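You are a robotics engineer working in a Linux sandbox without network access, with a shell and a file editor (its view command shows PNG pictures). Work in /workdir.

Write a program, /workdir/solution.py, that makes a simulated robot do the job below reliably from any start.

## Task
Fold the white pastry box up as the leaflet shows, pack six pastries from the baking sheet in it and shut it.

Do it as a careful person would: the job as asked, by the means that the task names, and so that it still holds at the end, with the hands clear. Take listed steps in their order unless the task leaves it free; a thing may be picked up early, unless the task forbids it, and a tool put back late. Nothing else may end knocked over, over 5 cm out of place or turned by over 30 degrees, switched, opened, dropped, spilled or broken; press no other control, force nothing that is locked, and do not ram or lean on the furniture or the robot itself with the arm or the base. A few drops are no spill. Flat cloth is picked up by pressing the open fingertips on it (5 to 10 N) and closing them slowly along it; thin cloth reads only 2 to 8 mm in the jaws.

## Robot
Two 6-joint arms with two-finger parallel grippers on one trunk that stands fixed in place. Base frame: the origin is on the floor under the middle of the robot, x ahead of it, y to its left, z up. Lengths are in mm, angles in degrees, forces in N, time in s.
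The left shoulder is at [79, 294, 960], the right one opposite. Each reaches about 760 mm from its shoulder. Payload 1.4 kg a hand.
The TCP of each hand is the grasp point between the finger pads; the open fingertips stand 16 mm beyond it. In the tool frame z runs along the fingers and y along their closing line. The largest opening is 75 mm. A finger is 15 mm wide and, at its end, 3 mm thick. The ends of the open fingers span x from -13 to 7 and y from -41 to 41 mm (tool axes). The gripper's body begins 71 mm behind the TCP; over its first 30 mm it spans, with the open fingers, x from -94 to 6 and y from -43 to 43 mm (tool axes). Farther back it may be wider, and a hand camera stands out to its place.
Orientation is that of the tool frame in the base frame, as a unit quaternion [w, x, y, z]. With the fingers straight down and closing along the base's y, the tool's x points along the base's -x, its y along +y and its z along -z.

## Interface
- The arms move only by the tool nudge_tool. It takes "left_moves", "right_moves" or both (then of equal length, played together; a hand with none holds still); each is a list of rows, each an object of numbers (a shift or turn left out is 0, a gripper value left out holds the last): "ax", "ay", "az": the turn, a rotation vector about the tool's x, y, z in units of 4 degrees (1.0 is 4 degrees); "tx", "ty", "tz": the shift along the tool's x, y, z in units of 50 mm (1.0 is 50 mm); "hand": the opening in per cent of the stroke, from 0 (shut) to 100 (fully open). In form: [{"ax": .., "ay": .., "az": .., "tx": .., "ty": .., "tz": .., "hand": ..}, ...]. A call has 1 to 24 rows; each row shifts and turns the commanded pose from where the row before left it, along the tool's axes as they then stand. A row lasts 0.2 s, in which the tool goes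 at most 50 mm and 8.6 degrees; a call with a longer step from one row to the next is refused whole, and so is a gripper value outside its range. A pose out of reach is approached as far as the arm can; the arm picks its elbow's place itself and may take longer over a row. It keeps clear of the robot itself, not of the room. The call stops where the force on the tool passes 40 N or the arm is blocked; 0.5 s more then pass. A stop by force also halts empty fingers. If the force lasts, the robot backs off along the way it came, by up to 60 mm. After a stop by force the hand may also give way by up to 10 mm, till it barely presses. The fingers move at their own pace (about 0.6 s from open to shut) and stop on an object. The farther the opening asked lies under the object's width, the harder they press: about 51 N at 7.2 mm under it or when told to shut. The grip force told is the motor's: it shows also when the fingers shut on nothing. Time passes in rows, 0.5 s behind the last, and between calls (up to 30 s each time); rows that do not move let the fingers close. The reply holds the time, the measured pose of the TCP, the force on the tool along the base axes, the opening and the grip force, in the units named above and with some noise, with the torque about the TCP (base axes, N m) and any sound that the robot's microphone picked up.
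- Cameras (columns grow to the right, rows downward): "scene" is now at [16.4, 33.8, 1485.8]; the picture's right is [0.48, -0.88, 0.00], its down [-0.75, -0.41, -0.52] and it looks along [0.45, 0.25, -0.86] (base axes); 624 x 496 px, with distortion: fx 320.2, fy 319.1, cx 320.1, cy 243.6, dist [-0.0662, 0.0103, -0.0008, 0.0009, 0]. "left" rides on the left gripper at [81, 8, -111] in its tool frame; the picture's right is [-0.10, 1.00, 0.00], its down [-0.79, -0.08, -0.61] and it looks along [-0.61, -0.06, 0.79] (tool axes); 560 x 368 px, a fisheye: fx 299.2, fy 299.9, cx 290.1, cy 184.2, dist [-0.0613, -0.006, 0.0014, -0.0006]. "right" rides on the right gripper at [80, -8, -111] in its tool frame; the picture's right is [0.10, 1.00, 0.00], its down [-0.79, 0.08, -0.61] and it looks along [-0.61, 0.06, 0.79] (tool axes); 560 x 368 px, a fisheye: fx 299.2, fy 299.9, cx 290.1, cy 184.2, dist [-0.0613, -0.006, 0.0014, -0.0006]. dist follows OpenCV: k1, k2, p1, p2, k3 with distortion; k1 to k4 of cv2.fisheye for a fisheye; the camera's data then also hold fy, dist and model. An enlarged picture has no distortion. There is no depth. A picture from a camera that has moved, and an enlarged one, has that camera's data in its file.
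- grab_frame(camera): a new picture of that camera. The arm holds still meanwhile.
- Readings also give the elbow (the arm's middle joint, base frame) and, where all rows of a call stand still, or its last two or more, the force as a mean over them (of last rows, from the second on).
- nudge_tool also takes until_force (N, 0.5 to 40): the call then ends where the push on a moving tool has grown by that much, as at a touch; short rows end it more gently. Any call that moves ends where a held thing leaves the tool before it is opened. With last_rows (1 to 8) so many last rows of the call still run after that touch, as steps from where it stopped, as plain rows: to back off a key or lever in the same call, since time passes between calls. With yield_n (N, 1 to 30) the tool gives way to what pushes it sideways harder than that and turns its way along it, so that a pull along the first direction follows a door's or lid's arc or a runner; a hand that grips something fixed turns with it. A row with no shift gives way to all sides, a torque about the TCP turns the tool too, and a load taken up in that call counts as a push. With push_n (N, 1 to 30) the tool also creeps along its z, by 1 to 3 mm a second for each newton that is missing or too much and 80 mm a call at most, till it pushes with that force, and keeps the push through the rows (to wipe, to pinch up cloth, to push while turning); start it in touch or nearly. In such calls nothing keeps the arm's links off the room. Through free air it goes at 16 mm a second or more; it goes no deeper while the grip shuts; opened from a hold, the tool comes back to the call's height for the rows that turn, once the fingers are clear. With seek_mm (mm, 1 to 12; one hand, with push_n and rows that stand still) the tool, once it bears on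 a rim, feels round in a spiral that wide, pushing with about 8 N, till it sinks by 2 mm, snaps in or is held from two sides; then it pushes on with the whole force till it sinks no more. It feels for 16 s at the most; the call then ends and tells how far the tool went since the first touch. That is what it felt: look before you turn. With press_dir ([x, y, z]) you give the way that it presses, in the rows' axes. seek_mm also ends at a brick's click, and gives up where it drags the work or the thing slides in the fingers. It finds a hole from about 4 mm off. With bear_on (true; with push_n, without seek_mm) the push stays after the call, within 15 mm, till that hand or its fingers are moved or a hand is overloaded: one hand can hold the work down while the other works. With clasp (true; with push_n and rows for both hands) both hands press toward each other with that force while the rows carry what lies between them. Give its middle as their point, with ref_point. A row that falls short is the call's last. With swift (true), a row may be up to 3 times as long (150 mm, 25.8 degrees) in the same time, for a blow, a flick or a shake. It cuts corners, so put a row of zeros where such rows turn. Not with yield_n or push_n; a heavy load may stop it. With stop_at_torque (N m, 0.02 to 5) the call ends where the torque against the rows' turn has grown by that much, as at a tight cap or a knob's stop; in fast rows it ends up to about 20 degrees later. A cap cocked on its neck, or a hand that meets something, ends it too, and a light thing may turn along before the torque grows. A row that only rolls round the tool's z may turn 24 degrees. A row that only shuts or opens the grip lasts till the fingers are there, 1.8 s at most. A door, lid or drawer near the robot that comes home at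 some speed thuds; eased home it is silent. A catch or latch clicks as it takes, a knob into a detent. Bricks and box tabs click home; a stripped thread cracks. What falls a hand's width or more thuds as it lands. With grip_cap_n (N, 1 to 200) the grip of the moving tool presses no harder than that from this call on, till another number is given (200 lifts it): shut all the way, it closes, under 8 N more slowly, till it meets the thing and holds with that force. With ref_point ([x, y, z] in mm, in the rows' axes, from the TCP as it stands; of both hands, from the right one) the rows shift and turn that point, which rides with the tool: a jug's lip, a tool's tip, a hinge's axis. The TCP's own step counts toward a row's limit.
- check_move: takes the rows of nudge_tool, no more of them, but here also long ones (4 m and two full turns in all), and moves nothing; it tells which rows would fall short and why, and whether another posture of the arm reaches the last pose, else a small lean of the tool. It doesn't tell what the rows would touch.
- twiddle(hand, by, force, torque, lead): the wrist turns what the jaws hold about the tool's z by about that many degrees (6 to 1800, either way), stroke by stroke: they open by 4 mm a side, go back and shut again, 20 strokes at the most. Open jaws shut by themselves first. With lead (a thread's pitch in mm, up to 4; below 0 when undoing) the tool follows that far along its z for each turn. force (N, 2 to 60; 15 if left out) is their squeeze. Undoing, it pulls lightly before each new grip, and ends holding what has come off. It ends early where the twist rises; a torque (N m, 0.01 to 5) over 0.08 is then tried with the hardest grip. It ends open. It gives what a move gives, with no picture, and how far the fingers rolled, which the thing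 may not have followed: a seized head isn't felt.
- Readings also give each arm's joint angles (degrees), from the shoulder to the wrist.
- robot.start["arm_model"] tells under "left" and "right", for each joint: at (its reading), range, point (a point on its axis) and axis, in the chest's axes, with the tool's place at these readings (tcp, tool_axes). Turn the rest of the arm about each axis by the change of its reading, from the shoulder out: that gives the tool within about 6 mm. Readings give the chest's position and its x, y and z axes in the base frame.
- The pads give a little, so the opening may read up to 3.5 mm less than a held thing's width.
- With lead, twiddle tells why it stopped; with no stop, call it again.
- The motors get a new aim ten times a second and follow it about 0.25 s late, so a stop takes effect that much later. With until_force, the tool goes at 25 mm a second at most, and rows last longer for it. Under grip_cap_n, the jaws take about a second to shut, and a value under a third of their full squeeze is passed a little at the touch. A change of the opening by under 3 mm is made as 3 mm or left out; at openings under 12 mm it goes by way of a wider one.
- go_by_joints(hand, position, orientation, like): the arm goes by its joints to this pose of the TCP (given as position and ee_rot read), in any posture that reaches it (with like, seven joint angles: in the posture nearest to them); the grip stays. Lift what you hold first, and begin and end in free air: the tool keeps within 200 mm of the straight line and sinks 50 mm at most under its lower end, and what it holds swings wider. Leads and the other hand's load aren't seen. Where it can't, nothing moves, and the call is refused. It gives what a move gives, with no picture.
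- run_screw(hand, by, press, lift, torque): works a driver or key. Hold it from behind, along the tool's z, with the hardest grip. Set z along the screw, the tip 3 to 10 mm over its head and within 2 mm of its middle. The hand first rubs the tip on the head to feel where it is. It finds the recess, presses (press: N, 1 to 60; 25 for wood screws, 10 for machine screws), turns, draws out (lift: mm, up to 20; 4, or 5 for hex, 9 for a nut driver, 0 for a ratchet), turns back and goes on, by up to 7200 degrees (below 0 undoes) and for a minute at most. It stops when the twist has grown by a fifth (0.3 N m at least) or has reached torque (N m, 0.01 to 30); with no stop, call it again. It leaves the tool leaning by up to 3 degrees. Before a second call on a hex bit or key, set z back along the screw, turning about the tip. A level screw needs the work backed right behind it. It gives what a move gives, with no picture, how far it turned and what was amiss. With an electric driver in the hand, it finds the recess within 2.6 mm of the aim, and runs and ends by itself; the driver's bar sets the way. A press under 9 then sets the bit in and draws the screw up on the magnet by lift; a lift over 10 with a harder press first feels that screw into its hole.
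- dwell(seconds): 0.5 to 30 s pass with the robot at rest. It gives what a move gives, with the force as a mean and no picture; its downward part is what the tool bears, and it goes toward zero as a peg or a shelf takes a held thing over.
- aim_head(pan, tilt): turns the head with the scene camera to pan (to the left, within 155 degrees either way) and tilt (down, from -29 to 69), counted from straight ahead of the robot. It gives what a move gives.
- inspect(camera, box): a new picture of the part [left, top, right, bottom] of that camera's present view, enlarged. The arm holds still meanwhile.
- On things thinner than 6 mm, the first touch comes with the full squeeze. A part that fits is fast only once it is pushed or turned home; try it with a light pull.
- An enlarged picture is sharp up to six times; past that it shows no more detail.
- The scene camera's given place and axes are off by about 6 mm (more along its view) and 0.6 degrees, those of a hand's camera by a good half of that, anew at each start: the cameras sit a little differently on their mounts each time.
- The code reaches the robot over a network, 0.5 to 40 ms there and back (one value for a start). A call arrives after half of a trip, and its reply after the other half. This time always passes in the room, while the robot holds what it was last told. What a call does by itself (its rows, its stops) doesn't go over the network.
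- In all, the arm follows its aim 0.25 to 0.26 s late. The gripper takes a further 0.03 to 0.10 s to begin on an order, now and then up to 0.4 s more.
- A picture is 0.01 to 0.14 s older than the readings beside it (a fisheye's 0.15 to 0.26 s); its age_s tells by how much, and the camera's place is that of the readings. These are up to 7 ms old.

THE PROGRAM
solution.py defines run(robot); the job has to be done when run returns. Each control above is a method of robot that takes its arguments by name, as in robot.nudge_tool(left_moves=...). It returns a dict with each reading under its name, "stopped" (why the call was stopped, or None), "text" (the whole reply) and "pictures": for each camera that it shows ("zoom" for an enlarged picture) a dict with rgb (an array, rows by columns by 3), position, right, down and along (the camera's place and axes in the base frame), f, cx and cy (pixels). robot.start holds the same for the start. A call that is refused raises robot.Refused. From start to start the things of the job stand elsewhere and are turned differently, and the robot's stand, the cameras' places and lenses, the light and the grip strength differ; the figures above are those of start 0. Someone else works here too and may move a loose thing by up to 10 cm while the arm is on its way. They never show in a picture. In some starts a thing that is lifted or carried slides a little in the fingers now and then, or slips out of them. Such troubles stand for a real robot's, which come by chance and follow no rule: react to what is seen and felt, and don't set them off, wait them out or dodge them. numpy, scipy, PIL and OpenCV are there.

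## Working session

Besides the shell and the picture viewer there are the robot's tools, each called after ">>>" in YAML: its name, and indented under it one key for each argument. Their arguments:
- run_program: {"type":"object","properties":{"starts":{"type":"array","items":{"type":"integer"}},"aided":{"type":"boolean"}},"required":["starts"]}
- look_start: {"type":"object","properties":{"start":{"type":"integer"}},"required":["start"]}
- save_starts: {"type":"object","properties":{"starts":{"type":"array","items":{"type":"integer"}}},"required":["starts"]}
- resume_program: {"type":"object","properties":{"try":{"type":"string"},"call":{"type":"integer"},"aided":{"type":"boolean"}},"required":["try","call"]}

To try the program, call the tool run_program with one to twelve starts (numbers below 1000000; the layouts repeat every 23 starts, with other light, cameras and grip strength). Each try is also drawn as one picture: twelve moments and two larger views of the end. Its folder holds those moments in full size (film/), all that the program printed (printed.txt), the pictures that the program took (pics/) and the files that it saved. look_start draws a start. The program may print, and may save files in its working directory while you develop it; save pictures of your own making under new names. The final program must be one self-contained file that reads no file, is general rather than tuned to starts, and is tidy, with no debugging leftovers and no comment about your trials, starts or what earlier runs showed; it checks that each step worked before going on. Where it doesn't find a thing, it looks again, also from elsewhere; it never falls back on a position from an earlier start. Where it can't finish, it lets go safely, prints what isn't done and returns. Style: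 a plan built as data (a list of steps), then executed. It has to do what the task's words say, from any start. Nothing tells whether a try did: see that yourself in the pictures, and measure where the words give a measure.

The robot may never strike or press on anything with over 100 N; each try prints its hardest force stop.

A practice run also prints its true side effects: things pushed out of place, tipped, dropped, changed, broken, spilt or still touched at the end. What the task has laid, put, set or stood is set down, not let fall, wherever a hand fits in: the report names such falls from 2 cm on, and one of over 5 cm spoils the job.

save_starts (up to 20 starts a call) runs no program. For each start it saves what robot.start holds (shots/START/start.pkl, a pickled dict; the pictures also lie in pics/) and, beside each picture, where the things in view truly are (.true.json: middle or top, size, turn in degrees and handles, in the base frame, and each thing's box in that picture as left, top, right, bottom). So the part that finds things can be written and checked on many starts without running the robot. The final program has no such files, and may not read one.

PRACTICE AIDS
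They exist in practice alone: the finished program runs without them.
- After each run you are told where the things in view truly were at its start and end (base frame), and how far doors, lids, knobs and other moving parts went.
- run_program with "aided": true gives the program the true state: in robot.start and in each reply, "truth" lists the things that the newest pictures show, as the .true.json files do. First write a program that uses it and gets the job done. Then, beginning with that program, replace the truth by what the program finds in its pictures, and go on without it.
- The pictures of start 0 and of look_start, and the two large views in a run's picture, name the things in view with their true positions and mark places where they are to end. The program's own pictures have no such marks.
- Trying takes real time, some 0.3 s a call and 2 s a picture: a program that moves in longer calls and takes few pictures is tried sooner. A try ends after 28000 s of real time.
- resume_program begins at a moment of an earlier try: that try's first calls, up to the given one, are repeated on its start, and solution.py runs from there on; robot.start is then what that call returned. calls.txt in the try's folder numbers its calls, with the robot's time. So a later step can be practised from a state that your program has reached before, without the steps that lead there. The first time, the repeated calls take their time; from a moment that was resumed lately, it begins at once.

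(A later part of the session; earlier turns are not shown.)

View /tmp/m.png

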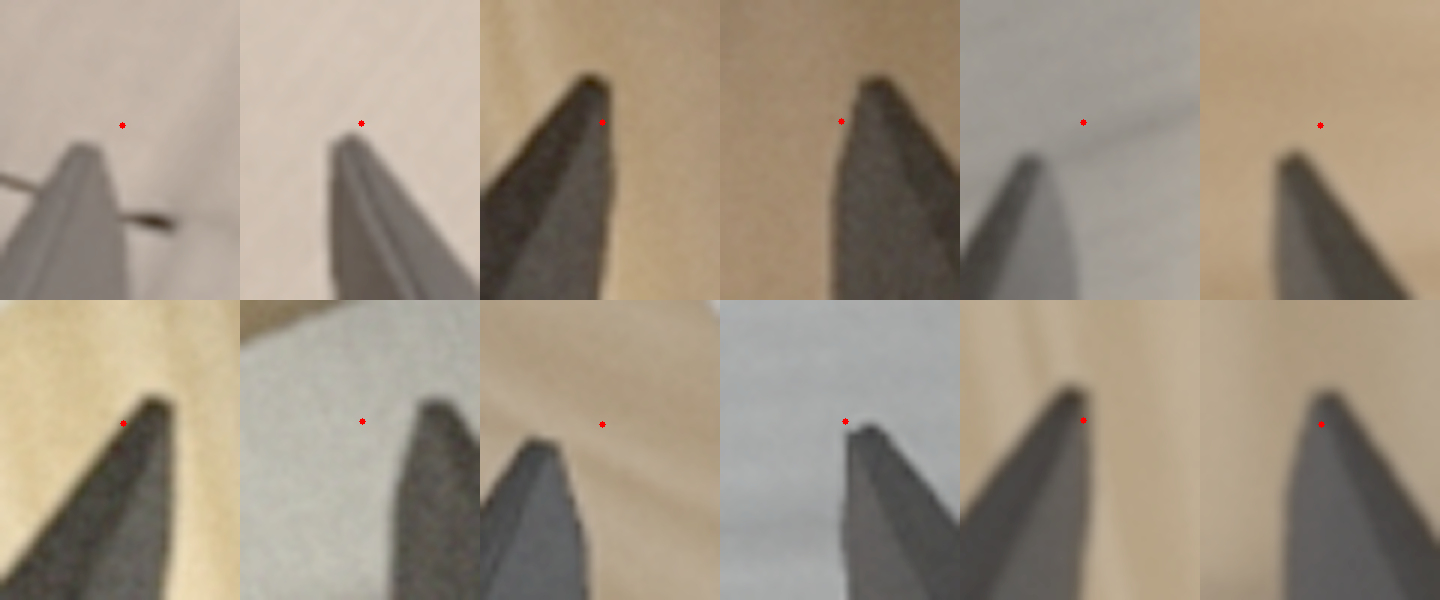

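```bash
cd /workdir; ls; ls dev; ls runs; cat dev/lib0.py
```

```text
dev
pics
runs
shots
solution.py
start0
survey.py
calfit.pkl
e1.py
e2.py
e3.py
lib0.py
mont.py
v1.py
v2.py
v3.py
v4.py
v5.py
v6.py
vis0.py
002_start1
004_start0
005_start14
006_start14
007_start14
008_start14
009_start14
010_start14
011_start14
012_start14
013_start14
014_start14
014_start20
014_start9
import numpy as np, json, pickle, cv2, time, os
from scipy.spatial.transform import Rotation as Rot
np.set_printoptions(precision=1,suppress=True,linewidth=200)
def quatR(q): return Rot.from_quat([q[1],q[2],q[3],q[0]]).as_matrix()
def rotv(v): return Rot.from_rotvec(np.radians(v)).as_matrix()
def logR(R): return np.degrees(Rot.from_matrix(R).as_rotvec())
DOWN=np.diag([-1.,1,-1])
def ori(yaw=0,pitch=0,roll=0):
    "yaw about z; pitch>0: fingers point away along heading; roll about tool z"
    return rotv([0,0,yaw])@rotv([0,-pitch,0])@DOWN@rotv([0,0,roll])
def log(*a): LOG.write(' '.join(str(x) for x in a)+'\n'); LOG.flush()
class Bot:
    def __init__(s,robot):
        global LOG; LOG=open('log.txt','w')
        s.r=robot; s.last=robot.start; s.cmd={}; s.rec=[]
        for h in('left','right'): s.cmd[h]=s.pose(h)
    def pose(s,h): return np.array(s.last[h+'_position'],float),quatR(s.last[h+'_ee_rot'])
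    def rows(s,h,p,R,n,hand=None):
        p0,R0=s.cmd[h]; w=logR(R0.T@R); out=[]
        for i in range(n):
            Ri=R0@rotv(w*i/n); d=Ri.T@(p-p0)/n/50; a=w/n/4
            row=dict(tx=d[0],ty=d[1],tz=d[2],ax=a[0],ay=a[1],az=a[2])
            if hand is not None: row['hand']=hand
            out.append({k:float(v) for k,v in row.items()})
        s.cmd[h]=(np.array(p,float),R); return out
    def go(s,h,p,R=None,hand=None,step=40,**kw):
        p=np.array(p,float); p0,R0=s.cmd[h]
        if R is None: R=R0
        n=int(max(1,np.ceil(np.linalg.norm(p-p0)/step),np.ceil(np.linalg.norm(logR(R0.T@R))/8)))
        rows=s.rows(h,p,R,n,hand)
        for i in range(0,n,24):
            s.last=s.r.nudge_tool(**{h+'_moves':rows[i:i+24]},**kw)
            if s.last['stopped']: print('STOP',s.last['stopped']); break
        s.rec.append((h,s.cmd[h],{k:v for k,v in s.last.items() if k not in('text','pictures','truth')})); s.show(h)
        return s.last
    def show(s,h):
        p,R=s.pose(h); pc,Rc=s.cmd[h]
        LOG.write(' '.join(str(x) for x in (f"t={s.last['time_s']}",h,'p',p,'err',p-pc,logR(R@Rc.T),'F',s.last[h+'_contact_force'],'gap',s.last[h+'_finger_gap'],'q',s.last[h+'_joint angles']))+'\n'); LOG.flush()
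    def pic(s,cam):
        r=s.r.grab_frame(camera=cam); s.truth=r.get('truth'); return r['pictures'][cam]
    def zoom(s,cam,box):
        r=s.r.inspect(camera=cam,box=[int(b) for b in box]); s.truth=r.get('truth'); return r['pictures']['zoom']
def project(c,P):
    P=np.atleast_2d(P)-c['position']; X=np.stack([P@c['right'],P@c['down'],P@c['along']],-1)
    x,y=X[:,0]/X[:,2],X[:,1]/X[:,2]; m=c.get('model')
    if m=='fisheye':
        r=np.hypot(X[:,0],X[:,1]); t=np.arctan2(r,X[:,2]); k=c['dist']
        td=t*(1+k[0]*t**2+k[1]*t**4+k[2]*t**6+k[3]*t**8); x,y=X[:,0]/r*td,X[:,1]/r*td
    elif m=='radial':
        k1,k2,p1,p2,k3=c['dist']; r2=x*x+y*y; g=1+k1*r2+k2*r2**2+k3*r2**3
        x,y=x*g+2*p1*x*y+p2*(r2+2*x*x),y*g+p1*(r2+2*y*y)+2*p2*x*y
    return np.stack([c['f']*x+c['cx'],c.get('fy',c['f'])*y+c['cy']],-1)
class Kin:
    def __init__(s,start,h):
        m=start['arm_model'][h]; k=[0,1,3,4,5,6]
        C=np.array(start['chest axes']).T; o=np.array(start['chest position'])
        s.at=np.array(m['at'])[k]; s.rng=np.array(m['range'])[k]
        s.pt=np.array(m['point'])[k]@C.T+o; s.ax=np.array(m['axis'])[k]@C.T
        s.ax/=np.linalg.norm(s.ax,axis=1)[:,None]
        s.p0=C@np.array(m['tcp'])+o; s.R0=Rot.from_matrix(C@np.array(m['tool_axes']).T).as_matrix()
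    def fk(s,q,full=False):
        R=np.eye(3); t=np.zeros(3); P=[];A=[]
        for i in range(6):
            P.append(R@s.pt[i]+t); A.append(R@s.ax[i])
            Q=cv2.Rodrigues(s.ax[i]*np.radians(q[i]-s.at[i]))[0]
            t=t+R@(s.pt[i]-Q@s.pt[i]); R=R@Q
        p=R@s.p0+t
        return (p,R@s.R0,np.array(P),np.array(A)) if full else (p,R@s.R0)
    def ik(s,p,R,q=None,it=60):
        q=np.array(s.at if q is None else q,float)
        for _ in range(it):
            pp,RR,P,A=s.fk(q,True)
            e=np.r_[p-pp,200*cv2.Rodrigues(R@RR.T)[0].ravel()]
            if np.linalg.norm(e)<0.2: break
            J=np.vstack([np.cross(A,pp-P).T,200*A.T])
            d=np.degrees(np.linalg.solve(J.T@J+np.eye(6)*100,J.T@e))
            d*=min(1,20/np.abs(d).max()); q=np.clip(q+d,s.rng[:,0],s.rng[:,1])
        return q,np.linalg.norm(e)
def angles(tr):
    return {t['name'][17:]:t['now'] for t in tr if 'now' in t}
def boxof(tr):
    for t in tr:
        if t['name']=='white pastry box': return t
def loadpic(path):
    c=json.load(open(path+'.json')); c={k:(np.array(v) if isinstance(v,list) else v) for k,v in c.items()}
    c['rgb']=cv2.imread(path+'.png')[...,::-1].copy(); return c
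def rectify(c,o,yaw,us,vs):
    B=rotv([0,0,yaw]); U,V=np.meshgrid(us,vs)
    P=np.stack([U.ravel(),V.ravel(),0*U.ravel()],-1)@B.T+o
    uv=project(c,P).astype(np.float32).reshape(*U.shape,2)
    return cv2.remap(c['rgb'],uv[...,0],uv[...,1],cv2.INTER_CUBIC)
```

```bash
cd /workdir/dev; cat vis0.py; cat mont.py; cat v5.py
```

```text
from lib0 import *
T=2.8
def mirror(P): return [(-u,v) for u,v in P[::-1]]
def sym(P): return P+mirror(P)
# name: parent, hinge point, direction away from the parent, outline
PANELS={'base':(None,None,None,sym([(101.5,-76.7),(101.5,76.7)]))}
def both(name,parent,hp,d,poly):
    PANELS['right '+name]=(parent.replace('*','right'),hp,d,poly)
    PANELS['left '+name]=(parent.replace('*','left'),(-hp[0],hp[1]),(-d[0],d[1]),mirror(poly))
both('side','base',(101.5,0),(1,0),[(101.5,-73.3),(144.6,-73.3),(144.6,73.3),(101.5,73.3)])
both('front ear','* side',(124,-73.3),(0,-1),[(105.3,-73.3),(105.3,-128.5),(133.5,-128.5),(143,-109),(143,-73.3)])
both('back ear','* side',(124,73.3),(0,1),[(105.3,73.3),(143,73.3),(143,104),(133,123.6),(105.3,123.6)])
PANELS['front wall']=('base',(0,-76.7),(0,-1),sym([(103,-119.7),(103,-76.7)]))
PANELS['wall top']=('front wall',(0,-119.7),(0,-1),sym([(99.2,-126.6),(99.2,-119.7)]))
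PANELS['inner wall']=('wall top',(0,-126.6),(0,-1),sym([(38,-166.8),(40,-169.7),(71,-169.7),(73,-166.8),(96.3,-166.8),(99,-126.6)]))
PANELS['back wall']=('base',(0,76.7),(0,1),sym([(101.7,76.7),(101.7,119.9)]))
PANELS['lid']=('back wall',(0,119.9),(0,1),sym([(97.4,119.9),(97.4,263)]))
both('lid wing','lid',(97.3,191),(1,0),[(97.3,126.3),(104,129),(112,135.5),(120,144),(126.5,153.5),(132.5,164.5),(132.5,243),(97.3,256)])
PANELS['lid flap']=('lid',(0,263),(0,1),sym([(93,263),(81,298)]))
def flat_edges(step=5):
    polys=[np.array(p[3],float) for p in PANELS.values()]
    P=[];N=[]
    def seg(a,b,test=True):
        a=np.array(a,float);b=np.array(b,float);L=np.linalg.norm(b-a); n=np.array([b[1]-a[1],a[0]-b[0]])/L
        if L<6: return
        k=max(1,int(L/step))
        for t in (np.arange(k)+.5)/k:
            x=a+(b-a)*(1.5+t*(L-3))/L
            if test and any(cv2.pointPolygonTest(q.astype(np.float32),tuple(x+n*1.0),False)>0 for q in polys): continue
            P.append([*x,T]);N.append([*n,0])
    for q in polys:
        for i in range(len(q)): seg(q[i],q[(i+1)%len(q)])
    for u in(-56.4,56.4):
        q=[(u-18.5,-72.3),(u-18.5,-67.4),(u+18.5,-67.4),(u+18.5,-72.3)]
        for i in range(4): seg(q[i],q[(i+1)%4],False)
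    return np.array(P),np.array(N)
EP,EN=flat_edges()
def hand_hulls(gap):
    g=gap/2; H=[]
    for s in(1,-1):
        H.append([(x,s*(g+y),z) for x,y,z in[(6,0,16),(-5,0,16),(6,2.5,16),(-5,2.5,16),(6,6,-12),(-28,6,-12),(-28,0,-12)]])
        H.append([(x,s*(g+y),z) for x,y,z in[(6,0,-12),(6,6,-12),(-28,6,-12),(-28,0,-12),(6,25,-55),(6,0,-65),(-65,25,-52),(-90,25,-65),(-90,0,-65),(6,25,-65)]])
    H.append([(x,y,z) for x in(-94,8) for y in(-45,45) for z in(-64,-100)])
    return [np.array(h,float) for h in H]
def dense(h):
    i,j=np.triu_indices(len(h),1)
    return np.vstack([h]+[h[i]*t+h[j]*(1-t) for t in(.25,.5,.75)])
def own_mask(c,p,R,gap,grow=9):
    m=np.zeros(c['rgb'].shape[:2],np.uint8)
    for h in hand_hulls(gap):
        cv2.fillConvexPoly(m,cv2.convexHull(np.round(project(c,dense(h)@R.T+p)).astype(np.int32)),1)
    return cv2.dilate(m,np.ones((2*grow+1,)*2,np.uint8))
def moved(c,d,pivot=None):
    Q=cv2.Rodrigues(np.radians(d[3:6]))[0]; pv=c['position'] if pivot is None else pivot
    return dict(c,position=pv+Q@(c['position']-pv)+d[:3],right=Q@c['right'],down=Q@c['down'],along=Q@c['along'])
def find_edges(I,mask,uv,n,rng):
    s=np.arange(-rng-1,rng+1.01,.5); X=(uv[:,None]+s[None,:,None]*n[:,None]).astype(np.float32)
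    tang=np.stack([-n[:,1],n[:,0]],-1).astype(np.float32)[:,None]
    prof=sum(cv2.remap(I,*(X+k*tang).transpose(2,0,1).copy(),cv2.INTER_LINEAR,borderMode=cv2.BORDER_REPLICATE) for k in(-1.5,0,1.5))/3
    bad=cv2.remap(mask,X[...,0].copy(),X[...,1].copy(),cv2.INTER_NEAREST,borderValue=1)[:,2:-2]>0
    g=(prof[:,:-4]-prof[:,4:])/(prof[:,:-4]+prof[:,4:]+20); ga=prof[:,:-4]-prof[:,4:]; g[bad]=0; s=s[2:-2]
    k=np.argmax(ga*(g>.06)*np.exp(-.5*(s/rng)**2),1); i=np.arange(len(k)); k=np.clip(k,1,len(s)-2)
    a,b,c=ga[i,k-1],ga[i,k],ga[i,k+1]; fr=np.clip((a-c)/(2*np.minimum(a-2*b+c,-1e-6)),-1,1)
    return s[k]+.5*fr,(g[i,k]>.06)&~bad[:,len(s)//2]
def fit_cam(c,mask,o,yaw,sig,d=None,rngs=(28,20,14,9,5,3,2,2)):
    B=rotv([0,0,yaw]); P=EP@B.T+o; N=EN@B.T
    I=cv2.GaussianBlur(c['rgb'][...,2].astype(np.float32),(0,0),.6); d=np.zeros(6) if d is None else d; sig=np.array(sig,float)
    for rng in rngs:
        cc=moved(c,d); uv=project(cc,P); t=project(cc,P+np.cross([0,0,1],N))-uv
        n=np.stack([-t[:,1],t[:,0]],-1); n/=np.linalg.norm(n,axis=1)[:,None]; n*=np.sign(((project(cc,P+N)-uv)*n).sum(1))[:,None]
        r,ok=find_edges(I,mask,uv,n,rng)
        J=np.stack([((project(moved(c,d+e*.01),P)-uv)*n).sum(1)/.01 for e in np.eye(6)],1)[ok]; r=r[ok]
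        x=np.zeros(6); w=np.ones(len(r))
        for sc in (rng/2,rng/4,rng/6,rng/8):
            w=1/(1+((r-J@x)/max(sc,.4))**2)**1.5/max(sc,.7)**2/3
            H=J.T@(J*w[:,None])+np.diag(sig**-2); x=np.linalg.solve(H,J.T@(w*r)-d/sig**2)
        d=d+x; res=r-J@x
    return d,H,int((np.abs(res)<1).sum()),int(ok.sum())
def draw(c,P,col=(255,0,0),im=None):
    im=c['rgb'].copy() if im is None else im
    for x in project(c,P):
        if np.all(np.abs(x)<5000): cv2.circle(im,(int(x[0]*16),int(x[1]*16)),12,col,-1,cv2.LINE_AA,4)
    return im
import sys,glob
from PIL import Image,ImageDraw
def mont(files,cols=3,out='/tmp/m.png',scale=1.0):
    ims=[Image.open(f).convert('RGB') for f in files]
    w=int(max(i.width for i in ims)*scale);h=int(max(i.height for i in ims)*scale)
    W=Image.new('RGB',(w*cols,h*((len(ims)+cols-1)//cols)))
    for k,(i,f) in enumerate(zip(ims,files)):
        i=i.resize((int(i.width*scale),int(i.height*scale)),Image.LANCZOS); ImageDraw.Draw(i).text((3,3),f.split('/')[-1],fill=(255,255,0))
        W.paste(i,(w*(k%cols),h*(k//cols)))
    W.save(out)
if __name__=='__main__':
    run=sorted(glob.glob('/workdir/runs/*'))[-1] if sys.argv[1]=='-' else glob.glob('/workdir/runs/%s*'%sys.argv[1])[0]
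    cols=int(sys.argv[2]); scale=float(sys.argv[3]); files=[]
    for pat in sys.argv[4:]:
        files+=[f for f in sorted(glob.glob(run+'/pics/'+pat+'.png')) if '/000_' not in f or pat.startswith('000')] or sorted(glob.glob(run+'/'+pat+'.png'))
    mont(files,cols,scale=scale); print(run,len(files))
from vis0 import *
from scipy.optimize import least_squares
res=pickle.load(open('calfit.pkl','rb'))
TR={14:([467,156,740.],-84),9:([436,98,740.],-72),20:([400,192,740.],-70)}
np.set_printoptions(precision=2)
def grav(p,R,P,A):
    ms=[(1,1.47,(P[1]+P[2])/2),(2,.98,(P[2]+P[3])/2),(3,.47,P[4]),(4,.4,P[5]),(5,.6,p+R@[-44,0,-90]),(5,.1,p+R@[81,0,-111])]
    return np.array([sum(m*9.81e-3*np.cross(c-P[j],[0,0,-1])@A[j] for k,m,c in ms if k>=j) for j in range(6)])
for s,(rows,st) in res.items():
    o=np.array(TR[s][0]); K={h:Kin(st,h) for h in('left','right')}
    D=[]
    for h,c,r,cmd,d,H,good,n in rows:
        if good<100 or good<.85*n: continue
        q=np.array(r[h+'_joint angles'])[[0,1,3,4,5,6]]; pm=np.array(r[h+'_position']); Rm=quatR(r[h+'_ee_rot'])
        q,_=K[h].ik(pm,Rm,q); p,R,P,A=K[h].fk(q,True); g=grav(p,R,P,A); qc,_=K[h].ik(*cmd,q)
        cp=c['position']; Jj=np.vstack([np.cross(A,cp-P).T*np.pi/180,A.T])
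        Jm=np.block([[R,np.zeros((3,3))],[np.zeros((3,3)),R]])
        Jb=np.zeros((6,3)); Jb[0,0]=Jb[1,1]=1; Jb[:3,2]=np.cross([0,0,1],cp-o)*np.pi/180; Jb[5,2]=1
        Cv=np.linalg.inv(H)+np.diag([.3]*3+[.08]*3)**2
        tip=p+R@[0,0,16]; Jt=np.c_[np.eye(3),np.cross(np.eye(3),tip-cp).T*np.pi/180]
        D.append((h,Jj,Jm,Jb,g,d,np.linalg.cholesky(np.linalg.inv(Cv)).T,Jt,qc-q))
    for name,feats in(('offs',lambda g,e:[np.ones(6)]),('offs+flex',lambda g,e:[np.ones(6),g]),('o+f+bl',lambda g,e:[np.ones(6),g,np.tanh(g/.03)]),('o+f+bl+dir',lambda g,e:[np.ones(6),g,np.tanh(g/.03),np.sign(e)])):
        nf=len(feats(np.ones(6),np.ones(6))); npar=6*nf+6; A_=[];b_=[];M=[]
        for h,Jj,Jm,Jb,g,d,L,Jt,e in D:
            X=np.hstack([Jj*f for f in feats(g,e)]+[Jm]); Z=np.zeros_like(X)
            X=np.hstack([X,Z,Jb] if h=='left' else [Z,X,Jb]); M.append(X); A_.append(L@X); b_.append(L@d)
        pr=np.r_[np.tile(np.r_[[2]*6*nf,3,3,3,.35,.35,.35],2),.3,.3,.3]
        x=np.linalg.lstsq(np.vstack(A_+[np.diag(1/pr)]),np.r_[np.concatenate(b_),0*pr],rcond=None)[0]
        chi=np.array([np.linalg.norm(a@x-b)**2/6 for a,b in zip(A_,b_)])
        te=np.array([dd[7]@(X@x-dd[5]) for X,dd in zip(M,D)])
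        print(s,name,len(D),'chi',np.median(chi).round(2),chi.mean().round(2),'tip rms',te.std(0))
        if name in('o+f+bl+dir',):
            print(x[:npar].reshape(-1,6));print(x[npar:2*npar].reshape(-1,6),x[-3:])
print(np.array([d[4] for d in D]).mean(0),np.array([d[4] for d in D]).std(0))
```

View /workdir/start0/pics/000_scene.png

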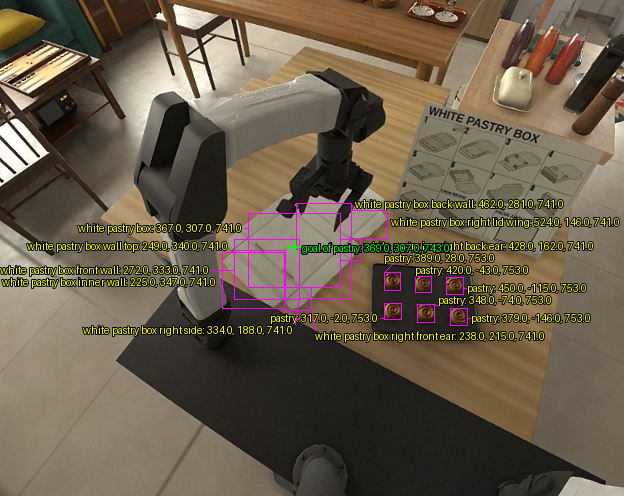

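```bash
cd /workdir; cat dev/e2.py; echo ------; cat dev/e3.py; ls runs/002_start1 runs/002_start1/pics runs/004_start0/pics; cat shots/14/pics/*scene.true.json 2>/dev/null | head -80; ls shots/14 shots/14/*
```

```text
def run(robot):
    b=Bot(robot); b.show=lambda h:None
    sc=robot.start['pictures']['scene']
    bx=boxof(robot.start['truth']); B=rotv([0,0,bx['yaw']]); o=np.array(bx['centre'][:2]+[740.])
    W=lambda u,v,z: o+B@np.array([u,v,z])
    def z(p,w=50):
        u=project(sc,p)[0]; c=b.zoom('scene',[u[0]-w,u[1]-w*.8,u[0]+w,u[1]+w*.8]); t=boxof(b.truth); a=angles(b.truth); return {k:v for k,v in a.items() if abs(v)>0.3},t['centre'],t['yaw'],t['tilt']
    hd=bx['yaw']+90
    off=[0,0,16]
    def tip(h,p,R,**k):
        b.go(h,np.array(p)-R@off,R,**k); pp,RR=b.pose(h); return B.T@(pp+RR@off-o),B.T@b.last[h+'_contact_force']
    RL=ori(hd)
    tip('left',W(-40,-20,40),RL,hand=100)
    tip('left',W(-40,-20,-70),RL,step=15)
    V=-25
    for tilt,pre in((60,48),(40,48),(20,48)):
        log('TILT',tilt)
        RR=rotv([0,0,hd])@rotv([tilt,0,0])@DOWN
        off=[0,-38,16]
        tip('right',W(140,V,50),RR,hand=100)
        log(*tip('right',W(140,V,-4),RR,step=20))
        log(*tip('right',W(122,V,-1),RR,step=10))
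        for u,zz in ((110,2),(133-pre,8),(133-pre,25),(133-pre,38),(130-pre,46),(127-pre,53),(122-pre,58)):
            r=z(W(120,V,0)) if 0 else None
            t=tip('right',W(u,V,zz),RR,step=10); r=z(W(120,V,0)); log((u,zz),*t,*r)
            if t[0][0]<110 and not r[0]: break
            if r[0].get('right side',0)>25: break
        tip('right',W(140,V,40),RR,step=10); r=z(W(120,V,0)); log('rest',*r)
        if r[0].get('right side',0)>5:
            tip('right',W(140,V,0),RR,step=10)
            for u,zz in ((120,2),(110,15),(100,25),(125,25),(85,30),(125,25),(70,30),(125,25),(55,28),(125,25),(45,25),(125,25)):
                log((u,zz),*tip('right',W(u,V,zz),RR,step=10),*z(W(120,V,0)))
            robot.dwell(seconds=20); log(*z(W(120,V,0)))
            break
    pickle.dump((b.rec,{k:v for k,v in robot.start.items() if k!='pictures'}),open('rec.pkl','wb'))
------
def run(robot):
    b=Bot(robot); b.show=lambda h:None
    bx=boxof(robot.start['truth']); B=rotv([0,0,bx['yaw']]); o=np.array(bx['centre'][:2]+[740.])
    rng=np.random.default_rng(1); out=[]
    K={h:Kin(robot.start,h) for h in('left','right')}
    park={'left':[230,520,980],'right':[230,-450,980]}
    b.go('left',park['left'],ori(0)); b.go('right',park['right'],ori(0))
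    sc=b.pic('scene'); out.append(('scene',sc,None))
    P=project(sc,[o+B@[u,v,0] for u in(-150,150) for v in(-175,300)]); lo,hi=P.min(0),P.max(0)
    out.append(('zoom',b.zoom('scene',[*lo,*hi]),None))
    for h,sg in(('left',1),('right',-1)):
        n=0; q=K[h].at; b.go(h,o+[0,0,200],ori(-sg*30,20))
        while n<26:
            t=o+B@[rng.uniform(-130,130),rng.uniform(-120,120),rng.uniform(50,130)]
            az=np.degrees(np.arctan2(t[1]-sg*300,t[0]-60))
            R=rotv([0,0,az+rng.uniform(-60,60)])@rotv([rng.uniform(-55,55),0,0])@ori(0,rng.uniform(-10,35))
            p=t-R@[0,0,16]; q2,e=K[h].ik(p,R,q)
            if e>1 or (np.minimum(q2-K[h].rng[:,0],K[h].rng[:,1]-q2)<12).any(): continue
            cam=p+R@[81,0,-111]; al=R@[-.61,0,.79]
            if cam[2]<800 or cam[0]<230 or al[2]>-.5: continue
            hit=B.T@(cam+al*(740-cam[2])/al[2]-o)
            if abs(hit[0])>130 or not -150<hit[1]<200: continue
            b.go(h,p,R); q=q2; n+=1
            robot.dwell(seconds=0.5)
            r=robot.grab_frame(camera=h)
            out.append((h,r['pictures'][h],{k:v for k,v in b.last.items() if k not in('text','pictures','truth')},b.cmd[h]))
        b.go(h,o+[0,0,200],ori(-sg*30,20)); b.go(h,park[h],ori(0))
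    pickle.dump((out,{k:v for k,v in robot.start.items() if k!='pictures'}),open('cal.pkl','wb'))
runs/002_start1:
pics

runs/002_start1/pics:
000_left.json
000_left.png
000_right.json
000_right.png
000_scene.json
000_scene.png

runs/004_start0/pics:
000_left.json
000_left.png
000_right.json
000_right.png
000_scene.json
000_scene.png
002_scene.json
002_scene.png
003_zoom.json
003_zoom.png
004_zoom.json
004_zoom.png
005_zoom.json
005_zoom.png
006_zoom.json
006_zoom.png
007_zoom.json
007_zoom.png
008_zoom.json
008_zoom.png
009_zoom.json
009_zoom.png
010_zoom.json
010_zoom.png
011_zoom.json
011_zoom.png
012_zoom.json
012_zoom.png
013_zoom.json
013_zoom.png
{"time_s": 0.0, "things": [{"name": "white pastry box", "centre": [467.0, 156.0, 741.0], "size": [203.0, 153.0, 3.0], "yaw": -84.0, "tilt": 0, "foot_top_z": [740.0, 743.0], "box": [211, 245, 296, 298]}, {"name": "pastry", "centre": [574.0, -159.0, 753.0], "size": [43.0, 42.0, 19.0], "yaw": -93.0, "tilt": 0, "foot_top_z": [744.0, 763.0], "box": [363, 216, 377, 230]}, {"name": "white pastry box inside", "top": [469.0, 156.0, 743.0], "size": [176.0, 116.0], "yaw": -84.0}, {"name": "pastry", "centre": [468.0, -189.0, 753.0], "size": [43.0, 42.0, 19.0], "yaw": -143.0, "tilt": 0, "foot_top_z": [744.0, 763.0], "box": [379, 249, 395, 263]}, {"name": "pastry", "centre": [430.0, -257.0, 753.0], "size": [43.0, 42.0, 19.0], "yaw": 101.0, "tilt": 0, "foot_top_z": [744.0, 763.0], "box": [408, 261, 423, 276]}, {"name": "pastry", "centre": [506.0, -121.0, 753.0], "size": [43.0, 42.0, 19.0], "yaw": 125.0, "tilt": 0, "foot_top_z": [744.0, 763.0], "box": [351, 238, 365, 253]}, {"name": "pastry", "centre": [498.0, -295.0, 753.0], "size": [43.0, 42.0, 19.0], "yaw": -166.0, "tilt": 0, "foot_top_z": [744.0, 763.0], "box": [421, 238, 434, 252]},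 {"name": "pastry", "centre": [536.0, -227.0, 753.0], "size": [43.0, 42.0, 19.0], "yaw": 95.0, "tilt": 0, "foot_top_z": [744.0, 763.0], "box": [389, 227, 403, 242]}, {"name": "white pastry box inner wall", "centre": [320.0, 140.0, 741.0], "handles": [[307.0, 138.0, 741.0]], "moves": "turns", "axis": [-0.11, 0.99, 0.0], "pivot": [341.0, 142.0, 741.0], "now": 0.0, "shut_open": [90.0, 0.0], "box": [212, 304, 298, 334]}, {"name": "white pastry box wall top", "centre": [345.0, 142.0, 741.0], "moves": "turns", "axis": [-0.11, 0.99, 0.0], "pivot": [348.0, 143.0, 741.0], "now": -0.0, "shut_open": [90.0, 0.0], "box": [212, 302, 297, 317]}, {"name": "white pastry box front wall", "centre": [369.0, 145.0, 741.0], "moves": "turns", "axis": [-0.11, 0.99, 0.0], "pivot": [391.0, 147.0, 741.0], "now": -0.0, "shut_open": [90.0, 0.0], "box": [210, 286, 298, 315]}, {"name": "white pastry box right front ear", "centre": [381.0, 23.0, 741.0], "handles": [[359.0, 25.0, 741.0]], "moves": "turns", "axis": [-0.11, 0.99, 0.0], "pivot": [408.0, 25.0, 741.0], "now": -0.0, "shut_open": [90.0, 0.0], "box": [297, 282, 314, 306]}, {"name": "baking sheet", "centre": [502.0, -208.0, 744.0], "size": [260.0, 180.0, 8.0], "yaw": -119.0, "tilt": 0, "foot_top_z": [740.0, 748.0], "box": [334, 207, 447, 293]}, {"name": "white pastry box left front ear", "centre": [354.0, 267.0, 741.0], "handles": [[334.0, 256.0, 741.0]], "moves": "turns", "axis": [-0.11, 0.99, 0.0], "pivot": [381.0, 271.0, 741.0], "now": -0.0, "shut_open": [90.0, 0.0], "box": [195, 296, 211, 320]}, {"name": "white pastry box right side", "centre": [480.0, 33.0, 741.0], "moves": "turns", "axis": [-0.99, -0.11, 0.0], "pivot": [478.0, 55.0, 741.0], "now": 0.0, "shut_open": [90.0, 0.0], "box": [295, 234, 312, 285]}, {"name": "white pastry box left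 side", "centre": [454.0, 278.0, 741.0], "moves": "turns", "axis": [0.99, 0.11, 0.0], "pivot": [456.0, 256.0, 741.0], "now": 0.0, "shut_open": [90.0, 0.0], "box": [194, 246, 213, 299]}]}shots/14/start.pkl

shots/14:
pics
start.pkl

shots/14/pics:
000_left.json
000_left.png
000_left.true.json
000_right.json
000_right.png
000_right.true.json
000_scene.json
000_scene.png
000_scene.true.json
```

```bash
cd /workdir/dev; python3 mont.py 004 4 0.6 '0*_zoom'
```

```text
/workdir/runs/004_start0 11
```

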